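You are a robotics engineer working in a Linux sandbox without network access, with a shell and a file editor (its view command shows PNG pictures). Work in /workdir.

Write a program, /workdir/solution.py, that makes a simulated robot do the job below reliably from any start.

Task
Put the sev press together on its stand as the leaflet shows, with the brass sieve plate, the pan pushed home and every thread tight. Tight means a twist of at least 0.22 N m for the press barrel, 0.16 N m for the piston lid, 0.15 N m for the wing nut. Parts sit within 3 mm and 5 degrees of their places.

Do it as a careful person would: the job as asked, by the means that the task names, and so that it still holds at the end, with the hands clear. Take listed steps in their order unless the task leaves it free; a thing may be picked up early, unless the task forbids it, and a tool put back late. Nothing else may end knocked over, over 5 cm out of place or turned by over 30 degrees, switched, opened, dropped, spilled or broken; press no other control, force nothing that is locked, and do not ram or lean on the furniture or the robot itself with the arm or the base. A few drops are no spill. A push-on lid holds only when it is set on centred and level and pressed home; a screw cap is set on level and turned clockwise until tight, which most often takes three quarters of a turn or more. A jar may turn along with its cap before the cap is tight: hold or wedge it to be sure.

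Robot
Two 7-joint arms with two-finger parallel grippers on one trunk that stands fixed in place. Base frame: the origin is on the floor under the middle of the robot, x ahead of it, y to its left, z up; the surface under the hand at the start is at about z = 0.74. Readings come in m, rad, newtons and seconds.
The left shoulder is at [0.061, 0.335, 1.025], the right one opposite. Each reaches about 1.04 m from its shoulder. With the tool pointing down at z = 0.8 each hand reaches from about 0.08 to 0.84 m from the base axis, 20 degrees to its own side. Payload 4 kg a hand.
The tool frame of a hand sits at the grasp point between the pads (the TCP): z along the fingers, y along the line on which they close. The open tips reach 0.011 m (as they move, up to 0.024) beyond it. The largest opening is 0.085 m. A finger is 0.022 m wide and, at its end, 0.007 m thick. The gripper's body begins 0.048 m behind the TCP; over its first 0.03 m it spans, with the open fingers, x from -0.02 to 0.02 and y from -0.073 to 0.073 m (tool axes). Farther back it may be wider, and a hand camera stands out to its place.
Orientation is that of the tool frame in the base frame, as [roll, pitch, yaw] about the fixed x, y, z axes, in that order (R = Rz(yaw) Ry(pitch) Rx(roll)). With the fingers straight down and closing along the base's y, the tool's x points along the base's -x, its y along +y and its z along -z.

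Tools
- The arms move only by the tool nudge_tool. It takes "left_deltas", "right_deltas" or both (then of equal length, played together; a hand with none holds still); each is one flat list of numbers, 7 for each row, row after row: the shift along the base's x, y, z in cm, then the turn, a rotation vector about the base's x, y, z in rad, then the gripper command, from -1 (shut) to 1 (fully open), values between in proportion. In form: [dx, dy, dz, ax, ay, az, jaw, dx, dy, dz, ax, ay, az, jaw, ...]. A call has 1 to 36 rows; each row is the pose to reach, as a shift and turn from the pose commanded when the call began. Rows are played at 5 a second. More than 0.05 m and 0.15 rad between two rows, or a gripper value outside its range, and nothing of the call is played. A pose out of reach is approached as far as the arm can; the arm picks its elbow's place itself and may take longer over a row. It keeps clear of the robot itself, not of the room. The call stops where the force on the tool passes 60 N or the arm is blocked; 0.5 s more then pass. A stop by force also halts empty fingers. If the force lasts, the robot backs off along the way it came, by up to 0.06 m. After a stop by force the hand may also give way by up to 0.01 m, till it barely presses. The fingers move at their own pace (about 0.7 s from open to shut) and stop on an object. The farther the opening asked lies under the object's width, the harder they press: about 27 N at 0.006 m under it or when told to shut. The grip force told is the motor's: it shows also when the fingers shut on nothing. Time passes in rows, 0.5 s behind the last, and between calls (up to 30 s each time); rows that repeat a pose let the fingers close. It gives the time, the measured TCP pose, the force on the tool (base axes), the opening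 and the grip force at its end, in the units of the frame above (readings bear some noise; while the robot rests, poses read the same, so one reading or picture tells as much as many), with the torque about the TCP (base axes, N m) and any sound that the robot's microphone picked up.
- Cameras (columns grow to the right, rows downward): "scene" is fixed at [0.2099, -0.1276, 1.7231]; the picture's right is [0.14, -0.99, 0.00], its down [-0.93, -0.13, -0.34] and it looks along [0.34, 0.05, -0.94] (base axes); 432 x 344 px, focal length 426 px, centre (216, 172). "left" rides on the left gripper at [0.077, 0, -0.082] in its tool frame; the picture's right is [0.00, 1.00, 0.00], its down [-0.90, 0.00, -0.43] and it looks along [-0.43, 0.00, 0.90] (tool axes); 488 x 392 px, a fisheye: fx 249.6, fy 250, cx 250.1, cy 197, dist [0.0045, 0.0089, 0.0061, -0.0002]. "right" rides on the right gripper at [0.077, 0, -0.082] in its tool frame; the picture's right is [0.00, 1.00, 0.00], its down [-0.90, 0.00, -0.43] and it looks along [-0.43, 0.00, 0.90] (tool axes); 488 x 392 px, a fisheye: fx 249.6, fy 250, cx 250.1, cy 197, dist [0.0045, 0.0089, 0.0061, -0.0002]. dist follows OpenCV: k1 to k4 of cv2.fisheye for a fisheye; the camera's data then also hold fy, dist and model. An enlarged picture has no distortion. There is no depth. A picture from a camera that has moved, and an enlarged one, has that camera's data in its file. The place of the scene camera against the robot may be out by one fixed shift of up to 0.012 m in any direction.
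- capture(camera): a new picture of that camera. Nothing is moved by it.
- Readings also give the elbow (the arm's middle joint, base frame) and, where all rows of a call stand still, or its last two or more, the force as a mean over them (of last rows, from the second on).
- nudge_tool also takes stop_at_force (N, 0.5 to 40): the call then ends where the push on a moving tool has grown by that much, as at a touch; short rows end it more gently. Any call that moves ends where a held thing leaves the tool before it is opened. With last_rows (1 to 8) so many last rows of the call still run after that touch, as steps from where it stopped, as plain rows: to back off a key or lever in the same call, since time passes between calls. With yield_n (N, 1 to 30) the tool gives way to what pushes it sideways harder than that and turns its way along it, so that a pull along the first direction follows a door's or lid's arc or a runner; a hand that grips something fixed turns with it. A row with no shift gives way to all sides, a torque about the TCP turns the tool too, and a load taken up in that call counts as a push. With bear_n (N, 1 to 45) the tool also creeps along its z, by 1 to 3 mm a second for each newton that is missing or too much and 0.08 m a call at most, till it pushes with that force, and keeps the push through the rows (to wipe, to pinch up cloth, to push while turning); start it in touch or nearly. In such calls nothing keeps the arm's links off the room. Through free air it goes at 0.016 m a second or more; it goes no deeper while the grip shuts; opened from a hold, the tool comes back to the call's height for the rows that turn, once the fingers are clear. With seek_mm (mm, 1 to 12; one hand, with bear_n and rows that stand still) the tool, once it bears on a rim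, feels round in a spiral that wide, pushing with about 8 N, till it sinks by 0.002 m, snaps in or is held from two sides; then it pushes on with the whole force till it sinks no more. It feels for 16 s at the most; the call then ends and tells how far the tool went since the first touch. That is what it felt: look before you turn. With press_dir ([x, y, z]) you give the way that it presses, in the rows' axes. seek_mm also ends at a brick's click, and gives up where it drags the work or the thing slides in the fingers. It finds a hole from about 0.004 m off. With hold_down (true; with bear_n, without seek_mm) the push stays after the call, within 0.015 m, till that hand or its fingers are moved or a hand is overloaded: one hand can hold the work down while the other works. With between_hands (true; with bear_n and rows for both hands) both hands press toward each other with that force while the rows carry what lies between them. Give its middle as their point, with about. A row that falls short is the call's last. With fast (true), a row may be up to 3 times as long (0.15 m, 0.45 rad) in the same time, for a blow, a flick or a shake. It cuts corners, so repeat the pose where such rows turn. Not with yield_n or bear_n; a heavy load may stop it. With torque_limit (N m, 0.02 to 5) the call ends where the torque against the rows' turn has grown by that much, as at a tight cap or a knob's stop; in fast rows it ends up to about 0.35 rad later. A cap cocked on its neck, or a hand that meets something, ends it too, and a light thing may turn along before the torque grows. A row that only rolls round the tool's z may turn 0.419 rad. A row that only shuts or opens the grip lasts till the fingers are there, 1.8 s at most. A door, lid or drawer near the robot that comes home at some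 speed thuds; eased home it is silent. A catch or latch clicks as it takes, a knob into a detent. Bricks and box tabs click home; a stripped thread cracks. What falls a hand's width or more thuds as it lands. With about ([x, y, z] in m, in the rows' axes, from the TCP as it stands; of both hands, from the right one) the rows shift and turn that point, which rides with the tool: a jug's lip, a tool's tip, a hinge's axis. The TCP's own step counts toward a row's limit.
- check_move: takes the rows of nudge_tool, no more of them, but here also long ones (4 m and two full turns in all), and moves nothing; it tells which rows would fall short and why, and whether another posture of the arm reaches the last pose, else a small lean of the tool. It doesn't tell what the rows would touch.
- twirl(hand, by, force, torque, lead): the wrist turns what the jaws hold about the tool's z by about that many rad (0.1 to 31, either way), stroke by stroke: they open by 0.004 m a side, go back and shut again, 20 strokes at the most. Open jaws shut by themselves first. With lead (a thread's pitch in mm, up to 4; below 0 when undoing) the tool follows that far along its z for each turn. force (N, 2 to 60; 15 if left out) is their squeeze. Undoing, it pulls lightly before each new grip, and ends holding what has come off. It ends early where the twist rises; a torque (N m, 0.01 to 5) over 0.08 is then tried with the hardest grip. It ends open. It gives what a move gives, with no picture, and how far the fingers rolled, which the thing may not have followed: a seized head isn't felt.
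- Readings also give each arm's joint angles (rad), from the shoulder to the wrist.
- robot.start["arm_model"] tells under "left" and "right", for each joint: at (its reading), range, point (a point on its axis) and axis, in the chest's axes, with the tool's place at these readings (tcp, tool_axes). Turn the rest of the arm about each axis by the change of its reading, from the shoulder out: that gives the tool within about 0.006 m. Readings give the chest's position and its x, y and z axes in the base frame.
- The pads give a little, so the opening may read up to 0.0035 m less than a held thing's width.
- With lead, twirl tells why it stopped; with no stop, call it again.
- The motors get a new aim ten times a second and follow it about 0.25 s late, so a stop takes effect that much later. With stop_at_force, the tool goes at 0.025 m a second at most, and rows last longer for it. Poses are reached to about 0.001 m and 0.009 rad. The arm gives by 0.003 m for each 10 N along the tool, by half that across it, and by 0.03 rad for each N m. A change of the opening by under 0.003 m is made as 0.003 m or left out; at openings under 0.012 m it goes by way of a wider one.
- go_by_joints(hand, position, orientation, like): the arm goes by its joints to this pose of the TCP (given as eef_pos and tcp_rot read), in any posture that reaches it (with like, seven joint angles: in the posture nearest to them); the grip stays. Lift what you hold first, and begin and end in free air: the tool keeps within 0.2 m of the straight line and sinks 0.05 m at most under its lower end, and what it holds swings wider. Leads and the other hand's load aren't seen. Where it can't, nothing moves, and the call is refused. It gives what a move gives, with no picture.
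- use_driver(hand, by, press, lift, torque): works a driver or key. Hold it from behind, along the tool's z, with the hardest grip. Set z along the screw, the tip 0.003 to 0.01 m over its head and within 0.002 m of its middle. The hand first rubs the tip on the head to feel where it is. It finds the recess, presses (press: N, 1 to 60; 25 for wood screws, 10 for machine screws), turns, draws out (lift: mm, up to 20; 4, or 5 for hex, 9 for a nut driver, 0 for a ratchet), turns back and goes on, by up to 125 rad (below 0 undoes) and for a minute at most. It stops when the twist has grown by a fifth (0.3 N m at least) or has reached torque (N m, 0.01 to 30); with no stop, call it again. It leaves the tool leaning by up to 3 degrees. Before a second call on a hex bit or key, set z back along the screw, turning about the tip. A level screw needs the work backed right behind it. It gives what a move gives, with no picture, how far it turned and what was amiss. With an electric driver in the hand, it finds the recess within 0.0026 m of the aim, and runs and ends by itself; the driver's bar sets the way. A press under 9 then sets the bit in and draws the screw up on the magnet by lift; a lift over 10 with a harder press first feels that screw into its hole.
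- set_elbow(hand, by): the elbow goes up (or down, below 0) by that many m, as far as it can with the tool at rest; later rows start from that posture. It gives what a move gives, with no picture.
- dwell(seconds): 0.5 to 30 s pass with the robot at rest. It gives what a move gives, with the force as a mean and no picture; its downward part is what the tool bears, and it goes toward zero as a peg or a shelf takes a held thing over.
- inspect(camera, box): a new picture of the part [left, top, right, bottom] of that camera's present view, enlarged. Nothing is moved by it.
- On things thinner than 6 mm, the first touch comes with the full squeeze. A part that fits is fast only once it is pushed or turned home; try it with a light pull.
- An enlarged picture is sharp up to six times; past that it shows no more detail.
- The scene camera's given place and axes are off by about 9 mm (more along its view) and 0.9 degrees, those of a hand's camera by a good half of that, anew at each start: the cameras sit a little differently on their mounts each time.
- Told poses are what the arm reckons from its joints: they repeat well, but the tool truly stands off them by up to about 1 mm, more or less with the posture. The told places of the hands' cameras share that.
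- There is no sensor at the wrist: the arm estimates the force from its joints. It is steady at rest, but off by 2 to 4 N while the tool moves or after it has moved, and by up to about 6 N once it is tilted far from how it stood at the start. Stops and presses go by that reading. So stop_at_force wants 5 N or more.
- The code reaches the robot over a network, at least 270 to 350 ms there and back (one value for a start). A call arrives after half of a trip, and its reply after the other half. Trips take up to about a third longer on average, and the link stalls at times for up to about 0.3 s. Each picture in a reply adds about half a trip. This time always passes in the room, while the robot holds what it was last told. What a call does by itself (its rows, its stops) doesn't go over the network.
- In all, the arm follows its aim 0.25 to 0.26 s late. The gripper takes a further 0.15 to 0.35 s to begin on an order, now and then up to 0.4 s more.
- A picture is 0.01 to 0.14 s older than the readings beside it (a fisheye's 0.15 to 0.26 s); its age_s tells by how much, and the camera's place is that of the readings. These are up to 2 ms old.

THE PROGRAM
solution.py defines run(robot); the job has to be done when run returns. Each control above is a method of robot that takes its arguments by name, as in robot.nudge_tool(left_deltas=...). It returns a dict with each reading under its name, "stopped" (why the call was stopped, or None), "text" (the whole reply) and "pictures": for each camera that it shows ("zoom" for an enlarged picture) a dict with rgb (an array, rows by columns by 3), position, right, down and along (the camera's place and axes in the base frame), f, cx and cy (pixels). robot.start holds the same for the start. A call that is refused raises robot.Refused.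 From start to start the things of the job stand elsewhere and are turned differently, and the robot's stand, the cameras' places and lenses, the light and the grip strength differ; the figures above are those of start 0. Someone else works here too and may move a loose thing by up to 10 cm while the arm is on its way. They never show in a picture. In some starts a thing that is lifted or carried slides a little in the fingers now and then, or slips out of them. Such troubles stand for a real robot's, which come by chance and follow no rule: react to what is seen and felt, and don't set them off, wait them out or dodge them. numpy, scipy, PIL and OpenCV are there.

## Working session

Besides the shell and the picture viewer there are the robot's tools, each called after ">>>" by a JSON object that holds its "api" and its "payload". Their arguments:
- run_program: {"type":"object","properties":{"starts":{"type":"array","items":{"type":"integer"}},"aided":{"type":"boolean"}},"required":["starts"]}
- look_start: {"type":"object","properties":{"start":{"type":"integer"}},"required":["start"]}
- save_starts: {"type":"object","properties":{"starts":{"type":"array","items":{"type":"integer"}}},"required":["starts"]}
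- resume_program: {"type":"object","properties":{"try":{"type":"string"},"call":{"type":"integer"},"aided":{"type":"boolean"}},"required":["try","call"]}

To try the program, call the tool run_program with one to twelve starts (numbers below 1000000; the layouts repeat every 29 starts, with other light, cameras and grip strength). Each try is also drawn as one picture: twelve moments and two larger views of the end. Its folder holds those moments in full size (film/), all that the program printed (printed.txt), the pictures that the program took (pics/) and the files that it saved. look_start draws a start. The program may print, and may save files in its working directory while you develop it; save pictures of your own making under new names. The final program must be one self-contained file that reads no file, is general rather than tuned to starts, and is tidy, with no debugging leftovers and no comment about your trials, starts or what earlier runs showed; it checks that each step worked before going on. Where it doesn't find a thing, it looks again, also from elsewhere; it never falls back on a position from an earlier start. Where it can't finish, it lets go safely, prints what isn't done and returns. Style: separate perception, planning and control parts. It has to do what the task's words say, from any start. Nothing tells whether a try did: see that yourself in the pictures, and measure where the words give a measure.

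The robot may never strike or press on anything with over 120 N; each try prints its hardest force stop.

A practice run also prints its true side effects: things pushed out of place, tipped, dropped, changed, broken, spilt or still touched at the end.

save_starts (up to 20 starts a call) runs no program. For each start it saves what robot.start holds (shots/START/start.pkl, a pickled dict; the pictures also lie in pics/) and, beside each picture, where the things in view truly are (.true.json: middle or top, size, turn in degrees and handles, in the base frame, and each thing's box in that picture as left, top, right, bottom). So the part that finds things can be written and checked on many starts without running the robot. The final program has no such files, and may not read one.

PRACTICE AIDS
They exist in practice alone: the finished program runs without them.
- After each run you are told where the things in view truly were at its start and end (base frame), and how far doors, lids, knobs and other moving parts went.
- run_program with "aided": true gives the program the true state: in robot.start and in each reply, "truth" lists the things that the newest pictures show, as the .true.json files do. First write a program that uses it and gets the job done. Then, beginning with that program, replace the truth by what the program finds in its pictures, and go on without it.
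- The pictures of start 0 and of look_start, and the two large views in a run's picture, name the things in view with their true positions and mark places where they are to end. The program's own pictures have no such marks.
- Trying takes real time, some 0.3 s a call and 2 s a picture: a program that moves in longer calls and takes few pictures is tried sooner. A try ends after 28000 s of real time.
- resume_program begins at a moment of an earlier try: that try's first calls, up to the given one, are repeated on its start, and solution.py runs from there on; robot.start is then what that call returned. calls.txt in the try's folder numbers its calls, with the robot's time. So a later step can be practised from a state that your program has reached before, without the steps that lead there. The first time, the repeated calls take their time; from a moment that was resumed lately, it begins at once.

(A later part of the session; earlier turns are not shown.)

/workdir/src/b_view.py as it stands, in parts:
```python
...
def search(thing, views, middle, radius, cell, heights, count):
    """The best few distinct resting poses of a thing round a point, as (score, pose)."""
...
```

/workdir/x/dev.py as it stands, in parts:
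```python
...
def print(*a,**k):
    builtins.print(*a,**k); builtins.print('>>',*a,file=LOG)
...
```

```bash
cd /workdir; cat > lg.py <<'E'
import sys,re,glob
run=sys.argv[1]; ctx=int(sys.argv[2]) if len(sys.argv)>2 else 2
for f in sorted(glob.glob(f'runs/{run}*/log.txt'),key=lambda f:int(f.split('start')[1].split('/')[0])):
    L=open(f).read().splitlines(); keep=set()
    for i,l in enumerate(L):
        if l.startswith('>>') and 'assembled' not in l: keep|=set(range(max(0,i-ctx),i+1))
        if re.match(r'\d+ (MOVED|short|seek|drag) ',l) and not ('wing nut' in l and re.search(r'tilt 2\d 0',l)): keep.add(i)
    print('#####',f.split('/')[1],L[-1][:80])
    last=-1
    for i in sorted(keep):
        if '== ' in L[i] and 'trouble' not in L[i]: continue
        print(('' if i==last+1 else '- ')+L[i][:150]); last=i
E
python lg.py 041_start1 3; python lg.py 041_start3 3|head -50; python lg.py 041_start5;python lg.py 041_start6 ; python lg.py 041_start8 4; python lg.py 041_start9 4 | head -24
```

```text
##### 041_start1 625 == end cpu 195 rss 351 clock 1832.2
- 100 grip 3.8mm 3.4mm [-0.6  1.5  2. ]
104 in hand pan 1.18 at[ 672 -127  818] tilt18 yaw-73 err[0 1 0] T19,17 d[ 0.5  0.2 -0.3] 0.2deg
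104 base stand 1.23 0.85 at[652 -59 777] tilt0 yaw-73 err[0 0 0] T0,17 d[1.1 0.5 0. ] 0.1deg
>> Trouble: the pan caught on the stand.
- 113 MOVED catch pan [ -4.  -1. -15.] yaw -73.00 -72.00 tilt 18 0
- 127 grip 3.8mm 3.4mm [ 0.  -0.3 -0.4]
131 in hand pan 1.05 at[ 672 -128  818] tilt18 yaw-74 err[0 0 0] T18,17 d[0.4 0.2 0.5] 0.8deg
131 base stand 1.14 0.87 at[652 -59 777] tilt0 yaw-73 err[0 0 0] T0,17 d[0.6 0.6 0.1] 0.1deg
>> Trouble: the pan caught on the stand.
- 141 MOVED catch pan [  3.  -2. -15.] yaw 47.00 47.00 tilt 18 0
- 175 MOVED catch pan [-3.  9.  0.] yaw 17.00 17.00 tilt 0 0
- 226 MOVED brass sieve plate [ -1.  -2. -21.] yaw -104.00 -103.00 tilt 1 0
- 245 MOVED piston lid [-14. -23.   0.] yaw -32.00 -120.00 tilt 90 90
- 246 MOVED piston lid [-4. -8.  0.] yaw -120.00 -120.00 tilt 90 90
- 289 misfit barrel [-0.6 -0.8  0.9] 0.18
- 291 examine lid 0.20 at[ 690 -385  774] tilt90 yaw81 err[ 5  3 -5] T90,-120 d[-13.2 -28.1  -7.2] 21.2deg
>> Looking for the lid.
- 414 seek -1.3mm the right tool went since the first touch: [-0.0005, -0.0002, -0.008]
- 424 examine wing nut 0.55 at[ 559 -403  748] tilt90 yaw93 err[ 0 -1  1] T90,93 d[ 0.1 -0.3  0.5] 0.1deg
424 plan wing nut
428 examine wing nut 0.56 at[ 559 -403  749] tilt90 yaw93 err[ 0 -1  2] T90,93 d[-0.1 -0.1  1.1] 0.0deg
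>> Putting the wing nut aside.
##### 041_start3 622 == end cpu 195 rss 349 clock 1891.8
- 108 neighbour slot plate 1.17
110 hover pan 0.93 at[759 374 771] tilt0 yaw-180 err[ 0 -1  0] T0,-90 d[ 0.1 -0.1 -0. ] 0.0deg
112 grip 4.0mm 3.4mm [-0.5  0.5  1.5]
>> Trouble: there is no clear way for the left arm.
- 155 MOVED catch pan [ 3. 10.  0.] yaw -13.00 -13.00 tilt 0 0
155 push True -0.8mm
161 examine pan 0.47 at[646 122 770] tilt0 yaw-103 err[0 0 1] T0,-13 d[-0.   0.5  2.6] 0.1deg
161 misfit pan [-0.5 -0.1  2.6] 0.10
>> Trouble: the pan is not home.
- 219 MOVED brass sieve plate [  0.   1. -19.] yaw -102.00 -102.00 tilt 0 0
- 239 MOVED piston lid [ -8. -29.   0.] yaw -127.00 -106.00 tilt 90 90
- 240 MOVED piston lid [-2. -6.  0.] yaw -106.00 -106.00 tilt 90 90
- 312 plan lid 1 right c0.6 lean 56>35 w59 o81
317 neighbour wing nut 13.8mm
319 examine wing nut 53.1mm at[756 -50 764] tilt120 yaw44 err[143 219  17] T90,-54 d[ 3.5 13.9 -3.9] 77.1deg
>> Looking for the wing nut.
- 464 set down [ 0.9 -0.   0.3]
465 MOVED wing nut [ 1. -8. -4.] yaw -150.00 -153.00 tilt 26 0
473 examine wing nut 0.37 at[454 233 757] tilt0 yaw27 err[2 1 7] T0,-153 d[ 0.7 -3.   6.4] 3.4deg
>> Looking for the wing nut.
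- 510 seek -5.2mm 7, 1.339, 0.187]
- 615 examine wing nut 0.48 at[647 131 943] tilt0 yaw-89 err[-1 -1 -1] T0,-88 d[-0.2 -0.4 -0.3] 2.1deg
615 misfit wing nut [-0.4 -0.2 -0.3] 0.09
- >> Trouble: there is no clear way for the left arm.
615 == trouble cpu 192 rss 349 clock 1876.0
>> Trouble: there is no clear way for the left arm.
616 == trouble cpu 193 rss 349 clock 1879.5
>> Trouble: there is no clear way for the left arm.
617 == trouble cpu 193 rss 349 clock 1881.3
>> Trouble: there is no clear way for the left arm.
618 == trouble cpu 194 rss 349 clock 1883.0
>> Trouble: there is no clear way for the left arm.
619 == trouble cpu 195 rss 349 clock 1884.8
>> Trouble: there is no clear way for the left arm.
620 == trouble cpu 195 rss 349 clock 1886.6
>> Not done: the last check.
##### 041_start5 541 == end cpu 163 rss 349 clock 1599.8
- 125 MOVED catch pan [10. -3.  0.] yaw -102.00 -102.00 tilt 0 0
- 171 MOVED brass sieve plate [ -1.   1. -19.] yaw -103.00 -103.00 tilt 1 0
- 191 MOVED piston lid [-17. -21.   0.] yaw -43.00 -127.00 tilt 90 90
- 192 MOVED piston lid [ -7. -10.   0.] yaw -127.00 -127.00 tilt 90 90
- 241 examine lid 0.18 at[ 727 -301  779] tilt115 yaw132 err[30 38  0] T90,-127 d[ 5.6  6.4 -0.9] 79.9deg
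>> Looking for the lid.
- 362 seek 0.2mm the right tool went since the first touch: [-0.0015, 0.0002, -0.0077]
##### 041_start6 220 == end cpu 112 rss 337 clock 531.6
- 102 hover pan 1.07 at[659 329 771] tilt0 yaw177 err[-1  0  0] T0,-92 d[-0.2 -0.  -0. ] 0.0deg
104 grip 3.9mm 3.4mm [ 1.3 -1.  -0.8]
>> Trouble: there is no clear way for the left arm.
- 125 hover pan 0.93 at[400 -80 761] tilt0 yaw57 err[-1  0  0] T0,147 d[-0.2  0.3 -0.1] 0.2deg
127 grip 3.9mm 3.4mm [ 1.4 -1.   1.3]
>> Trouble: there is no clear way for the left arm.
- 144 hover pan 0.91 at[400 -80 761] tilt0 yaw57 err[-1  0  0] T0,148 d[-0.7  0.4 -0.1] 0.2deg
146 grip 3.9mm 3.4mm [-0.1 -2.5 -0.1]
>> Trouble: there is no clear way for the left arm.
- 163 hover pan 0.96 at[399 -80 761] tilt0 yaw57 err[-1  0  0] T0,148 d[-0.3 -0.2 -0.1] 0.2deg
164 MOVED catch pan [-63.  23.   0.] yaw 148.00 149.00 tilt 0 0
>> Trouble: the fingers did not get hold of the pan.
165 == trouble cpu 96 rss 337 clock 400.6
168 examine pan 0.19 at[379 -65 788] tilt20 yaw-20 err[42 -8 27] T0,149 d[-21.   14.9  26.6] 81.5deg
>> Looking for the pan.
- 190 hover pan 0.99 at[336 -57 761] tilt0 yaw59 err[-1  0  0] T0,149 d[-1.4  0.3 -0.2] 0.2deg
192 grip 3.9mm 3.4mm [1.8 0.7 0.7]
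>> Trouble: there is no clear way for the left arm.
- 210 hover pan 0.92 at[400 -80 761] tilt0 yaw59 err[-1  1  0] T0,149 d[-0.6  0.2 -0.1] 0.2deg
212 grip 3.9mm 3.4mm [ 1.6 -2.  -0.1]
>> Trouble: there is no clear way for the left arm.
- 216 in hand pan 1.08 at[400 -80 785] tilt1 yaw58 err[ 0  0 -1] T0,148 d[-0.3  0.3 -0.6] 0.5deg
217 set down [ 0.3 -0.1  0.5]
>> Not done: pan, cup, sieve plate, barrel, lid, crank, wing nut.
##### 041_start8 539 == end cpu 159 rss 339 clock 1590.0
- 106 in hand pan 1.15 at[541 -92 803] tilt0 yaw-166 err[ 1 -1  1] T1,-76 d[-0.   0.4  0.4] 0.4deg
106 base stand 1.48 0.84 at[613 -74 777] tilt0 yaw-166 err[1 0 0] T0,-76 d[-0.3  0.3 -0.1] 0.1deg
- 118 examine pan 0.43 at[616 -71 755] tilt24 yaw3 err[ -5   2 -14] T0,-76 d[ -4.9   2.1 -15.1] 172.4deg
>> Trouble: the pan does not sit on its seat.
- 128 MOVED catch pan [9. 3. 0.] yaw -76.00 -76.00 tilt 0 0
- 175 MOVED brass sieve plate [ -1.  -1. -20.] yaw -97.00 -98.00 tilt 1 0
- 192 MOVED piston lid [-25.  -1.   0.] yaw 95.00 -178.00 tilt 90 90
- 193 MOVED piston lid [-12.   0.   0.] yaw -178.00 -178.00 tilt 90 90
##### 041_start9 597 == end cpu 161 rss 357 clock 1414.4
- 98 MOVED press stand [-31.  -2.   0.] yaw -84.00 -85.00 tilt 0 0
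98 drag [-36.   0.   0.] [-31.3  -2.    0.7] [ 8.7 -0.4  1.2]
- 139 MOVED catch pan [11.  1.  0.] yaw -85.00 -85.00 tilt 0 0
- 180 grip 49.1mm 49.4mm [0.6 0.1 1.5]
183 in hand sieve plate 1.06 at[ 679 -103  837] tilt0 yaw111 err[-1  0 -1] T0,-108 d[-0.3  0.1 -1. ] 0.2deg
183 base cup 1.13 0.43 at[ 680 -104  809] tilt0 yaw95 err[0 0 1] T0,95 d[ 0.5  0.1 -0.1] 0.1deg
185 descend -6.2mm [-1.3 -0.1  4.6]
>> Trouble: the sieve plate met nothing where its seat should be.
185 == trouble cpu 106 rss 334 clock 488.4
187 MOVED brass sieve plate [  0.   0. -46.] yaw -108.00 -111.00 tilt 0 0
192 examine stand 0.51 at[ 652 -107  777] tilt0 yaw-175 err[0 0 0] T0,-85 d[-0.   0.4 -0.4] 0.2deg
194 examine sieve plate 30.0mm at[ 681 -104  746] tilt0 yaw111 err[  0   0 -59] T0,-111 d[-0.  0.  0.] 0.1deg
>> Looking for the sieve plate.
- 236 examine sieve plate 0.25 at[ 734 -411  752] tilt0 yaw-1 err[  53 -307  -53] T0,-111
240 examine sieve plate 0.59 at[ 712 -244  739] tilt25 yaw1 err[  31 -140  -66] T0,-111
240 plan sieve plate
242 examine sieve plate 0.24 at[ 721 -232  760] tilt0 yaw4 err[  40 -128  -45] T0,-111 d[ 8.8 11.4 21.3] 24.9deg
>> Looking for the sieve plate.
- 285 examine sieve plate 0.10 at[ 730 -410  747] tilt0 yaw1 err[  49 -306  -58] T0,-111
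287 examine sieve plate 0.18 at[ 734 -223  762] tilt0 yaw-1 err[  53 -119  -43] T0,-111
289 examine sieve plate 70.2mm at[ 660 -455  742] tilt0 yaw-5 err[ -21 -351  -63] T0,-111
291 examine sieve plate 84.0mm at[ 773 -380  752] tilt0 yaw0 err[  92 -276  -53] T0,-111
>> Trouble: the sieve plate was not found.
```

```bash
cd /workdir && wc -l src/* && cat build.py ed.py lg.py off.py x/dev.py
```

```text
   267 src/a_geometry.py
   176 src/a_things.py
   505 src/b_view.py
   171 src/c_reach.py
   375 src/c_tasks.py
   164 src/d_arm.py
   208 src/e_bench.py
   450 src/f_job.py
  2316 total
import sys,glob,re
src=''.join(open(p).read() for p in sorted(glob.glob('/workdir/src/*.py')))
if len(sys.argv)==1: src=''.join(l for l in src.splitlines(True) if not re.match(r'\s*dbg[.(]',l))
for tail in sys.argv[1:]: src+='\n\n'+open(tail).read()
open('/workdir/solution.py','w').write(src)
print(len(src.splitlines()),'lines')
def sub(f,a,b,n=1):
    f='/workdir/src/'+f if '/' not in f else f
    s=open(f).read(); assert s.count(a)>=1,(f,a); assert n==0 or s.count(a)==n,(f,a,s.count(a)); open(f,'w').write(s.replace(a,b))
def between(f,a,b,new):
    f='/workdir/src/'+f if '/' not in f else f
    s=open(f).read(); i=s.index(a); j=s.index(b,i) if b else len(s); open(f,'w').write(s[:i]+new+s[j:])
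import sys,re,glob
run=sys.argv[1]; ctx=int(sys.argv[2]) if len(sys.argv)>2 else 2
for f in sorted(glob.glob(f'runs/{run}*/log.txt'),key=lambda f:int(f.split('start')[1].split('/')[0])):
    L=open(f).read().splitlines(); keep=set()
    for i,l in enumerate(L):
        if l.startswith('>>') and 'assembled' not in l: keep|=set(range(max(0,i-ctx),i+1))
        if re.match(r'\d+ (MOVED|short|seek|drag) ',l) and not ('wing nut' in l and re.search(r'tilt 2\d 0',l)): keep.add(i)
    print('#####',f.split('/')[1],L[-1][:80])
    last=-1
    for i in sorted(keep):
        if '== ' in L[i] and 'trouble' not in L[i]: continue
        print(('' if i==last+1 else '- ')+L[i][:150]); last=i
from lib import *
exec(open('/workdir/x/dev.py').read())
class Dummy:
    Refused=KeyError
    def __init__(s,st): s.start=st['start']; s.r=dict(st['arms'][0]['reply']); s.r.update({k:v for k,v in st['arms'][1]['reply'].items() if k.startswith('right')})
    def dwell(s,**k): return s.r
def offline(path): return load(Dummy(pickle.load(open(path,'rb'))),path)[0]
import pickle,sys,time,os,traceback,builtins
np.set_printoptions(suppress=True,precision=4,linewidth=200)
LOG=open('log.txt','a',buffering=1)
def print(*a,**k):
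    builtins.print(*a,**k); builtins.print('>>',*a,file=LOG)
NAMES={'stand':'press stand','large board':'cup and plate board','small board':'barrel board','leaflet':'press leaflet','pan':'catch pan','cup':'lugged cup','sieve plate':'brass sieve plate','slot plate':'steel slot plate','barrel':'press barrel','lid':'piston lid','crank':'crank','wing nut':'wing nut'}
class Spy:
    job=None
    def __init__(s,robot): s.robot=robot; s.start=robot.start; s.n=0; s.Refused=robot.Refused; s.truth={t['name']:t for t in robot.start.get('truth') or []}; dbg.spy=s; s.busy=set()
    def __getattr__(s,n):
        f=getattr(s.robot,n)
        if not callable(f): return f
        def g(**k):
            try: r=f(**k)
            finally: s.n+=1
            s.last=r
            if s.job:
                for a in s.job.arms:
                    if a.held: s.busy.add(NAMES[a.held.name])
            for t in r.get('truth') or []:
                o=s.truth.get(t['name']); s.truth[t['name']]=t
                if o and t['name'] not in s.busy and np.linalg.norm(np.subtract(o['centre'],t['centre']))>.006: dbg('MOVED',t['name'],np.subtract(t['centre'],o['centre']),'yaw',o['yaw'],t['yaw'],'tilt',o['tilt'],t['tilt'])
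                s.busy.discard(t['name'])
            return r
        return g
def save(job,name,**extra):
    spy=job.arms[0].robot
    st=dict(n=spy.n,active=job.arms.index(job.active),things={k:(t.pose,t.fitted) for k,t in job.things.items()},extra=extra,
        arms=[dict(cam=vars(a.camera),jaw=a.jaw,held=a.held and a.held.name,in_hand=a.in_hand,grasp=a.grasp and vars(a.grasp),reply={k:v for k,v in a.reply.items() if k not in('pictures','truth')}) for a in job.arms],
        start={k:v for k,v in spy.first.items() if k!='truth'})
    pickle.dump(st,open(f'{spy.n}.pkl','wb')); dbg('==',name,f'cpu {time.process_time():.0f} rss {__import__("resource").getrusage(0).ru_maxrss//1000}',f"clock {job.active.reply.get('clock')}")
def load(robot,path):
    st=pickle.load(open(path,'rb')); spy=Spy(robot); spy.start=spy.first=st['start']; spy.n=st['n']; job=spy.job=Job(spy)
    for k,(p,f) in st['things'].items(): job.things[k].pose,job.things[k].fitted=p,f
    for a,d in zip(job.arms,st['arms']):
        vars(a.camera).update(d['cam']); a.jaw=d['jaw']; a.held=d['held'] and job.things[d['held']]; a.in_hand=d['in_hand']; a.reply=d['reply']; a.grasp=d.get('grasp') and Grasp(**d['grasp'])
    job.active=job.arms[st['active']]
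    r=spy.dwell(seconds=.5)
    for a in job.arms: a.reply=r
    return job,st['extra']
def fresh(robot):
    spy=Spy(robot); spy.first=robot.start; spy.job=Job(spy); return spy.job
def draw(view,items,name,sc=1.5):
    im=cv2.resize(view.raw,None,fx=sc,fy=sc,interpolation=cv2.INTER_CUBIC)
    for k,(shape,pose) in enumerate(items[:1]):
        e=shape.seen_from(apply(inverse(pose),view.eye))
        e=e.take(view.sees(apply(pose,e.points),items[:k]+items[k+1:]))
        for u,o,c in zip((view.project(apply(pose,e.points))+0.5)*sc-0.5,e.outline,e.contour):
            cv2.circle(im,(int(u[0]*16),int(u[1]*16)),12,(255,0,255) if o else (0,200,255) if c else (255,60,0),-1,cv2.LINE_AA,4)
    cv2.imwrite(name+'.jpg',im[...,::-1])
def dbg(*a,views=(),items=()):
    out=[]; first=None; spy=dbg.spy; th=spy.job and next((spy.job.things[x] for x in a if isinstance(x,str) and x in spy.job.things),None)
    c=th.shape.centre if th else np.zeros(3)
    for x in a:
        if isinstance(x,np.ndarray) and x.shape==(4,4):
            if first is None:
                first=x; out.append(f'at{(apply(x,c)*1e3).round().astype(int)} tilt{np.degrees(angle_between(x[:3,2],Z)):.0f} yaw{np.degrees(heading(x[:,0])):.0f}')
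                t=th and spy.truth.get(NAMES[th.name])
                if t: out.append(f"err{((apply(x,c)-t['centre'])*1e3).round().astype(int)} T{t['tilt']},{t['yaw']:.0f}")
            else: out.append(f'd{((apply(first,c)-apply(x,c))*1e3).round(1)} {np.degrees(th.turn_between(first,x) if th else 0):.1f}deg')
        elif isinstance(x,np.ndarray): out.append(str((x*1e3).round(1) if np.abs(x).max()<.15 else x.round(2)))
        elif isinstance(x,Move):
            lean=lambda p:np.degrees(angle_between((p@x.grasp.tool)[:3,2],-Z)); out.append(f'{x.arm.side} c{x.cost:.1f} lean {lean(x.source):.0f}>{lean(x.way[0]):.0f} w{x.grasp.width*1e3:.0f} o{x.opening*1e3:.0f}')
        elif isinstance(x,(float,np.floating)): out.append(f'{x*1e3:.1f}mm' if abs(x)<.09 else f'{x:.2f}')
        elif x is not None: out.append(str(x)[:300 if a[0]=='seek' else 90])
    builtins.print(spy.n,*out,file=LOG)
    for k,v in enumerate(views): draw(v,list(items),f'v{spy.n}_{a[0].replace(" ","")}{k}')
dbg.save=save
def say(arm,tag=''):
    print(tag,'pos',(arm.pose[:3,3]*1e3).round(1),'F',arm.reading('contact_force'),'T',arm.reading('ft_torque'),'open',arm.opening,'|',arm.reply['stopped'])
def run(robot):
    job=fresh(robot); job.work(); save(job,'end')
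```

```bash
cd /workdir && cat src/f_job.py
```

```text
# ======================================================================================
# The job
# ======================================================================================

class Handling(Bench):
    """Taking things, carrying them and setting them down."""

    def pick(self, thing, move):
        """Takes a thing; gives False, with the hand still empty, if things round it have moved."""
        arm, grasp = move.arm, move.grasp
        self.go(arm, move.source @ grasp.tool @ shift(z=-APPROACH), move.opening)
        for stray in self.strays(arm.picture(), thing):
            before = stray.centre
            self.locate(stray)
            if np.linalg.norm(stray.centre - before) > 0.004:
                return False
        self.go(arm, move.source @ grasp.tool @ shift(z=-APPROACH))
        view, others = arm.picture(thing.centre, thing.shape.radius + 0.01), self.bodies(thing)
        source = refine(thing.shape, move.source, [view], (2.5, 1.5, 1.2), others, STILL)
        dbg('hover', thing.name, agreement(thing.shape, source, [view], others) / thing.match, source, move.source, views=[view], items=[(thing.shape, source)] + others)
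        if agreement(thing.shape, source, [view], others) < 0.6 * thing.match:
            return False
        tool = source @ grasp.tool
        if grasp.grounded:
            tool = self.touch_floor(arm, tool, grasp.width)
        elif arm.feel(tool):
            raise Trouble(f"the hand met something on its way to the {thing.name}")
        if grasp.rough:
            arm.set_jaw(0)
        if not (arm.gripping if grasp.rough else arm.grip(grasp.width)):
            raise Trouble(f"the fingers did not get hold of the {thing.name}")
        dbg('grip', arm.opening, grasp.width, arm.reading('contact_force'))
        off = apply(inverse(tool), arm.pose[:3, 3])
        arm.held, arm.grasp, arm.in_hand = thing, grasp, shift(-off[0], 0, -off[2]) @ inverse(tool) @ source
        self.overviews = []
        arm.slide(shift(z=0.03) @ arm.pose, 0.006)
        return True

    @staticmethod
    def touch_floor(arm, tool, width):
        """Levels the fingers and lowers them so that their tips will brush the floor as they shut."""
        tool = turn(swing(tool[:3, 1], tool[:3, 1] * [1, 1, 0]), apply(tool, tip_reach(width) * Z)) @ tool
        swing_out = tip_reach(width) - tip_reach(arm.opening)
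        arm.slide(tool @ shift(z=-0.03))
        if arm.feel(tool @ shift(z=-0.001)) or arm.feel(tool @ shift(z=swing_out + 0.007), 5.0, 0.0007):
            arm.send([arm.pose @ shift(z=0.0006 - swing_out)])
        dbg('floor', apply(inverse(tool), arm.pose[:3, 3]))
        if apply(inverse(tool), arm.pose[:3, 3])[2] < -0.002:
            raise Trouble("the fingertips landed on something")
        return tool

    def check_hold(self, arm, point, radius):
        """Looks how the thing sits in the fingers; gives the view."""
        thing = arm.held
        if not arm.gripping:
            raise Trouble(f"the {thing.name} has slipped out")
        view = arm.picture(point, radius)
        score, pose = held_pose(thing.shape, view.tool @ arm.in_hand, view, self.bodies())
        dbg('in hand', thing.name, score / thing.match, pose, view.tool @ arm.in_hand, views=[view], items=[(thing.shape, pose)] + self.bodies())
        arm.in_hand = inverse(view.tool) @ pose
        return view

    def release(self, arm):
        thing, arm.held = arm.held, None
        thing.pose = arm.pose @ arm.in_hand
        arm.set_jaw(arm.opening + (0.008 if thing.name == "pan" else 0.016))
        self.back_off(arm, min(APPROACH, thing.shape.radius))

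    @staticmethod
    def back_off(arm, distance=APPROACH):
        arm.send(straight(arm.pose, arm.pose @ shift(z=-distance), 0.008))

    def set_down(self, arm, way):
        thing = arm.held
        self.go(arm, way[0] @ inverse(arm.in_hand))
        if not arm.grasp.rough:
            self.check_hold(arm, apply(arm.pose @ arm.in_hand, thing.shape.centre), thing.shape.radius + 0.01)
        arm.feel(shift(z=-0.0005) @ way[-1] @ inverse(arm.in_hand), 5.0, 0.001)
        dbg('set down', (arm.pose @ arm.in_hand)[:3, 3] - way[-1][:3, 3], arm.reply['stopped'])
        self.release(arm)
        if thing.pose[2, 2] > 0.5:
            thing.pose = rested(thing.shape, thing.pose)

    def make_room(self, thing, seat_blocked):
        """Puts aside the thing that cannot be taken, or else a loose part that is in the way."""
        focus = apply(self.stand.pose, 0.12 * X * (thing.name == "pan")) if seat_blocked else thing.centre
        loose = [part for part in self.things.values() if part.name in PINCHES and not part.fitted
                 and np.linalg.norm((part.centre - focus)[:2]) < 0.15 and not (seat_blocked and part is thing)]
        for part in sorted(loose, key=lambda part: np.linalg.norm(part.centre - focus)):
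            self.locate(part)
            move = Planner(part, self.room(part)).move(part.pose, ASIDE)
            if move:
                print(f"Putting the {part.name} aside.")
                if self.pick(part, move):
                    self.set_down(move.arm, move.way)
                    self.locate(part)
                return
        raise Trouble(f"the {thing.name} cannot be taken to its place")

    def fetch(self, thing, ways):
        """Ends with the located thing in a hand, held so that it can go along one of its ways."""
        for _ in range(7):
            planner = Planner(thing, self.room(thing), ways())
            move, stops = planner.next_move()
            dbg('plan', thing.name, stops, move)
            if move is None:
                self.make_room(thing, not planner.seat_in_reach())
            elif self.pick(thing, move):
                if not stops:
                    return move
                self.set_down(move.arm, move.way)
            self.locate(thing)
        raise Trouble(f"the {thing.name} could not be taken")

    def let_go(self):
        """After trouble: sets down what the hand still holds and takes the hand away."""
        arm = self.active
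        if arm.held and arm.gripping:
            arm.send(straight(arm.pose, shift(z=0.03) @ arm.pose, 0.005), stop_at_force=15)
        if arm.held and arm.gripping:
            arm.held.pose = arm.pose @ arm.in_hand
            way = Planner(arm.held, self.room(arm.held)).delivery(arm, arm.grasp, ASIDE)[1]
            if way is not None:
                return self.set_down(arm, way)
        if arm.held:
            pose = arm.pose @ arm.in_hand
            arm.held.pose, arm.held = shift(z=TABLE + 0.005 - arm.held.shape.lowest(pose)) @ pose, None
        if arm.gripping:
            arm.set_jaw(arm.opening + 0.012)
        self.back_off(arm)

    def stroke(self, strokes, opening, without=(), prices=0.0):
        """Brings the hand that suits best to the start of one of the strokes; gives both."""
        best = self.room(*without).best_stroke(strokes, opening, prices)
        if best is None:
            raise Trouble("no hand can get there")
        arm, stroke = best
        self.go(arm, stroke[0], opening)
        return arm, stroke


TIGHTENING = 0.45
NUT_TIGHTENING = 0.55
ORDER = ("pan", "cup", "sieve plate", "barrel", "lid", "crank", "wing nut")


class Job(Handling):
    """The leaflet's steps. Each part is brought to its seat, made fast there and checked."""

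    def draw_stand_near(self):
        """Slides the stand a little toward the robot if its top is at the edge of the arms' reach."""
        stand = self.stand
        step = stand_shift(stand, self.arms, self.bodies(stand))
        if step.any():
            strokes, prices = drags(stand.pose, step)
            arm, (_, start, end) = self.stroke(strokes, 0.036, [stand], prices)
            if arm.feel(start) or not arm.grip(0.0177):
                raise Trouble("the fingers did not get hold of the stand")
            arm.feel(shift(z=0.002) @ end, 35.0, 0.002)
            stand.pose = shift(*(arm.pose[:3, 3] - start[:3, 3]) * [1, 1, 0]) @ stand.pose
            dbg('drag', step, arm.pose[:3, 3] - start[:3, 3], arm.reading('contact_force'), arm.reply['stopped'])
            arm.set_jaw(0.036)
            self.back_off(arm)
            self.locate(stand)

    def seat_of(self, part, fast):
        """The pose of a part that is set on its seat, or made fast there."""
        if part.name == "pan":
            return self.stand.pose @ PAN_HOME @ shift(0 if fast else 0.01)
        seat = SEATS[part.name]
        return self.things[seat.base].pose @ shift(z=MM * (seat.final if fast else seat.stop))

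    def misfit(self, part):
        """How the part lies to its final place: the offset, in that place's axes, and the tilt."""
        pose = inverse(self.seat_of(part, True)) @ part.pose
        return pose[:3, 3], angle_between(pose[:3, 2], Z)

    def is_set_on(self, part):
        (x, y, z), tilt = self.misfit(part)
        if part.name == "pan":
            return -0.004 < x < 0.03 and np.hypot(y, z) < 0.004 and tilt < 0.08
        seat = SEATS[part.name]
        return np.hypot(x, y) < 0.004 and -0.004 < z < MM * (seat.stop - seat.final + 3) and tilt < 0.16

    def is_home(self, part):
        offset, tilt = self.misfit(part)
        dbg('misfit', part.name, offset, np.degrees(tilt))
        return np.hypot(*offset[:2]) < 0.0028 and abs(offset[2]) < 0.0025 and tilt < 0.07

    def slide_pan_in(self, pan):
        move = self.fetch(pan, lambda: pan_ways(pan.shape, self.stand.pose, self.bodies(pan, self.stand)))
        arm = move.arm
        self.go(arm, move.way[0] @ inverse(arm.in_hand))
        view = self.check_hold(arm, apply(move.way[0], -0.03 * X), 0.1)
        self.base_shift(self.stand, view, arm)
        for pose in move.way[1:]:
            if arm.feel(pose @ inverse(arm.in_hand)):
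                arm.send(straight(arm.pose, move.way[1] @ inverse(arm.in_hand), 0.005), stop_at_force=15)
                raise Trouble("the pan caught on the stand")
        arm.feel(shift(z=-0.003) @ arm.pose, 5.0, 0.0007)
        self.release(arm)

    def push_pan_home(self, pan):
        arm, (above, start, home) = self.stroke(pushes(self.seat_of(pan, True)), 0.0, [pan])
        inward = unit(home[:3, 3] - start[:3, 3])
        if arm.feel(start):
            raise Trouble("the fingers met something in front of the pan")
        touched = arm.feel(shift(*0.006 * inward) @ home, 8.0, 0.001)
        short = (home[:3, 3] - arm.pose[:3, 3]) @ inward
        dbg('push', touched, short)
        arm.slide(shift(*-0.008 * inward) @ arm.pose)
        arm.slide(above)
        pan.pose = self.seat_of(pan, True)
        if not touched or short > 0.003:
            raise Trouble("the pan did not come to its stop")

    def base_shift(self, base, view, arm):
        """How far a view from the hand shows the part below it off from where it was last seen."""
        others = self.bodies(base) + carried(arm.load[1:], view.tool)
        shape = Shape(spindle_prisms(), 1.0) if base.name == "lid" else base.shape
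        pose = refine(shape, base.pose, [view], (2.5, 1.5, 1, 1), others, STILL)
        score = agreement(shape, pose, [view], others)
        dbg('base', base.name, score / base.match, share_in_sight((shape, pose), view, others), pose, base.pose, views=[view], items=[(shape, pose)] + others)
        if 0 < score < 0.25 * base.match and share_in_sight((shape, pose), view, others) > 0.3:
            raise Trouble(f"the {base.name} is not where it was")
        return pose[:3, 3] - base.pose[:3, 3]

    def seat_ways(self, part):
        ways = ways_down(SEATS[part.name], self.things[SEATS[part.name].base].pose)
        if part.name == "crank" and Planner(part, self.room(part), along_lugs(ways, self.stand.pose)).seat_in_reach():
            return along_lugs(ways, self.stand.pose)
        return ways

    def lower_onto_seat(self, part):
        base = self.things[SEATS[part.name].base]
        move = self.fetch(part, lambda: self.seat_ways(part))
        arm, (above, seated) = move.arm, move.way
        self.go(arm, above @ inverse(arm.in_hand))
        for spin in (0, 0, 0.04, -0.04):
            view = self.check_hold(arm, above[:3, 3], min(0.065, 2 * part.shape.radius))
            held = view.tool @ arm.in_hand
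            goal = shift(*self.base_shift(base, view, arm)) @ above @ turn(Z * spin)
            if not part.folds:
                goal[:3, :3] = (turn(swing(held[:3, 2], goal[:3, 2])) @ held)[:3, :3]
            arm.slide(goal @ inverse(arm.in_hand))
            if self.descend(arm, seated):
                return self.release(arm)
            arm.slide(goal @ inverse(arm.in_hand), 0.005)
        raise Trouble(f"the {part.name} does not go onto its seat")

    @staticmethod
    def descend(arm, seated):
        """Lowers the held part until it touches; tells whether it has come down to its seat."""
        def height():
            return (arm.pose @ arm.in_hand)[2, 3] - seated[2, 3]

        touched = arm.feel(shift(z=-height() - 0.01) @ arm.pose, 6.0, 0.001)
        dbg('descend', height(), arm.reading('contact_force'), arm.reply['stopped'])
        if not touched:
            raise Trouble(f"the {arm.held.name} met nothing where its seat should be")
        if height() > 0.0022 and arm.gripping:
            arm.seek()
            dbg('seek', height(), arm.reply['text'][-300:])
        return height() <= 0.0022

    def press_plate(self, plate):
        """Presses the plate down with the fingertips, which also tells whether it lies flat."""
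        plate.pose = self.seat_of(plate, True)
        top = plate.shape.high[2]
        arm, (_, down) = self.stroke(plunges(plate.pose, top, 0.0, 0.035, (0, 0.15, -0.15)), 0.0, [plate])
        arm.feel(down @ shift(z=0.006), 7.0, 0.001)
        depth = apply(inverse(down), arm.pose[:3, 3])[2]
        dbg('plate depth', depth)
        self.back_off(arm, 0.035)
        if depth > 0.004:
            plate.pose = None
        if not -0.0025 < depth < 0.004:
            raise Trouble("the sieve plate does not lie flat in the cup")

    def screw(self, part, height, width):
        """Screws the barrel or the lid down, gripping it at a height."""
        arm, (_, down) = self.stroke(plunges(part.pose, height, width, 0.03), width + 0.018)
        if arm.feel(down):
            raise Trouble(f"the hand met something on its way to the {part.name}")
        total, tight = 0.0, False
        while not tight and total < 10 * np.pi:
            turned, tight = arm.twirl(2 * np.pi, TIGHTENING, 2.0)
            dbg('twirl', turned, tight, arm.reply['stopped'], arm.reply.get('strokes'))
            total += max(turned, 1.0)
        self.back_off(arm)
        part.pose = self.seat_of(part, True)
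        if not tight:
            raise Trouble(f"the {part.name} does not get tight")

    def find_square(self, lid):
        top, views = apply(lid.pose, 0.063 * Z), []
        for _ in range(3):
            views.append(self.look(top, 0.02, views, distance=0.16, at=lid))
        lid.pose = lid.pose @ turn(Z * square_turn(lid.pose, views))
        dbg('square', lid.pose, views=views, items=[lid.body])

    def wind_nut(self, nut):
        """Screws the nut down by half turns. The pads take its hub, with the wings between them."""
        width, wide = 0.0152, 0.05
        upright = shift(*self.things["lid"].pose[:2, 3], nut.pose[2, 3]) @ turn(Z * heading(nut.pose[:, 0]))
        arm, (_, tool) = self.stroke(plunges(upright, 0.005, width, 0.025)[::6], wide)
        if arm.feel(tool):
            raise Trouble("the hand met something on its way to the wing nut")
        idle, roll, tight = arm.resting_twist(), arm.kinematics.roll, False
        for _ in range(18):
            if roll(tool) > 1.0:
                tool = arm.spin(tool, -np.pi)[0]
            if not arm.grip(width):
                raise Trouble("the fingers did not get hold of the wing nut")
            tool, stopped = arm.spin(tool, 1.6 - roll(tool), 0.07, 0.001, torque_limit=0.35)
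            dbg('wind', stopped, arm.twist, arm.opening)
            if stopped:
                tool, tight = arm.tighten(tool, NUT_TIGHTENING, idle)
            arm.set_jaw(wide)
            if tight:
                break
        self.back_off(arm, 0.025)
        wings_lag = 0.4
        nut.pose = shift(*self.seat_of(nut, True)[:3, 3]) @ turn(Z * (heading(tool[:, 0]) + wings_lag))
        if not tight:
            raise Trouble("the wing nut does not get tight")

    def make_fast(self, part):
        if part.name == "pan":
            self.push_pan_home(part)
        elif part.name == "sieve plate":
            return self.press_plate(part)
        elif part.name == "barrel":
            self.screw(part, 0.04, 0.05)
        elif part.name == "lid":
            self.screw(part, 0.0145, 0.0594)
        elif part.name == "crank":
            return None
        elif part.name == "wing nut":
            self.wind_nut(part)
        if part.name != "cup" and not self.confirm(part) or not self.is_home(part):
            raise Trouble(f"the {part.name} is not home")

    def install(self, part):
        self.locate(part)
        if not self.is_set_on(part):
            if part.name == "crank":
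                self.find_square(self.things["lid"])
            if part.name == "pan":
                self.slide_pan_in(part)
            else:
                self.lower_onto_seat(part)
            dbg.save(self, part.name + ' on')
            if part.name != "sieve plate" and not (self.confirm(part) and self.is_set_on(part)):
                raise Trouble(f"the {part.name} does not sit on its seat")
        self.make_fast(part)
        part.fitted = True

    def set_upright(self, lean):
        """Takes the leaning press by the stud, or by the nut on it, and brings it upright."""
        lid, crank, nut = (self.things[name] for name in ("lid", "crank", "wing nut"))
        top = apply(lid.pose, 0.074 * Z)
        aside = shift(*(apply(lean, top) - top))
        place = shift(*top) @ turn(Z * heading((lid if nut.pose is None else nut).pose[:, 0]))
        strokes = [[aside @ above, aside @ down, down] for above, down in plunges(place, 0.0, 0.01, 0.025)[::6]]
        arm, (_, leaning, upright) = self.stroke(strokes, 0.05, [lid, crank, nut])
        if arm.feel(leaning):
            raise Trouble("the hand met something on its way to the top of the press")
        arm.set_jaw(0)
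        arm.feel(upright, 15.0, 0.001)
        arm.set_jaw(0.05)
        self.back_off(arm, 0.025)

    def review(self):
        """Finds the stand again, and sees to it that the press stands upright in it."""
        before = self.stand.pose
        try:
            self.locate(self.stand)
        except Trouble:
            self.stand.pose = before
            raise
        for name in ORDER:
            if self.things[name].fitted:
                self.things[name].pose = self.stand.pose @ inverse(before) @ self.things[name].pose
        barrel, lid = self.things["barrel"], self.things["lid"]
        for _ in range(3 * lid.fitted):
            views = []
            for _ in range(2):
                views.append(self.look(lid.pose[:3, 3], 0.075, views, distance=0.27, slant=0.7, at=lid))
            score, lean = press_lean(self.stand.pose, [barrel.body, lid.body], views)
            dbg('lean', score, np.degrees(angle_between(lean[:3, 2], Z)), views=views, items=[(lid.shape, lean @ lid.pose)])
            if angle_between(lean[:3, 2], Z) < 0.025:
                return
            print("Setting the press upright.")
            self.set_upright(lean)
        if lid.fitted:
            raise Trouble("the press leans")

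    def check_all(self):
        """Looks at the finished press; a part that is no longer home counts as not fitted."""
        self.review()
        for name in ("pan", "crank", "wing nut"):
            part = self.things[name]
            part.fitted = self.confirm(part) and self.is_home(part)

    def attempt(self, step, *arguments, tries=6):
        """Does a step, letting go and starting it again after trouble; tells whether it got done."""
        for count in range(tries):
            try:
                if count and self.things["pan"].fitted and step != self.check_all:
                    self.review()
                step(*arguments)
                return True
            except Trouble as trouble:
                print(f"Trouble: {trouble}.")
                dbg.save(self, 'trouble')
            try:
                self.let_go()
            except Trouble as trouble:
                print(f"Trouble while letting go: {trouble}.")
        return False

    def missing(self):
        return [self.things[name] for name in ORDER if not self.things[name].fitted]

    def assemble(self):
        """Tells whether all parts got fitted and passed the last check."""
        for _ in range(2):
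            for part in self.missing():
                if not self.attempt(self.install, part):
                    return False
                dbg.save(self, part.name)
            if self.attempt(self.check_all, tries=3) and not self.missing():
                return True
        return False

    def work(self):
        done = False
        if self.stand.pose is not None or self.attempt(self.take_stock, tries=2):
            dbg.save(self, 'stock')
            if not self.things["pan"].fitted:
                self.attempt(self.draw_stand_near, tries=2)
            done = self.assemble()
        self.attempt(lambda: self.go(self.active, self.active.rest), tries=1)
        names = [part.name for part in self.missing()] or ["the last check"]
        print("The press is assembled." if done else f"Not done: {', '.join(names)}.")


def run(robot):
    Job(robot).work()
```

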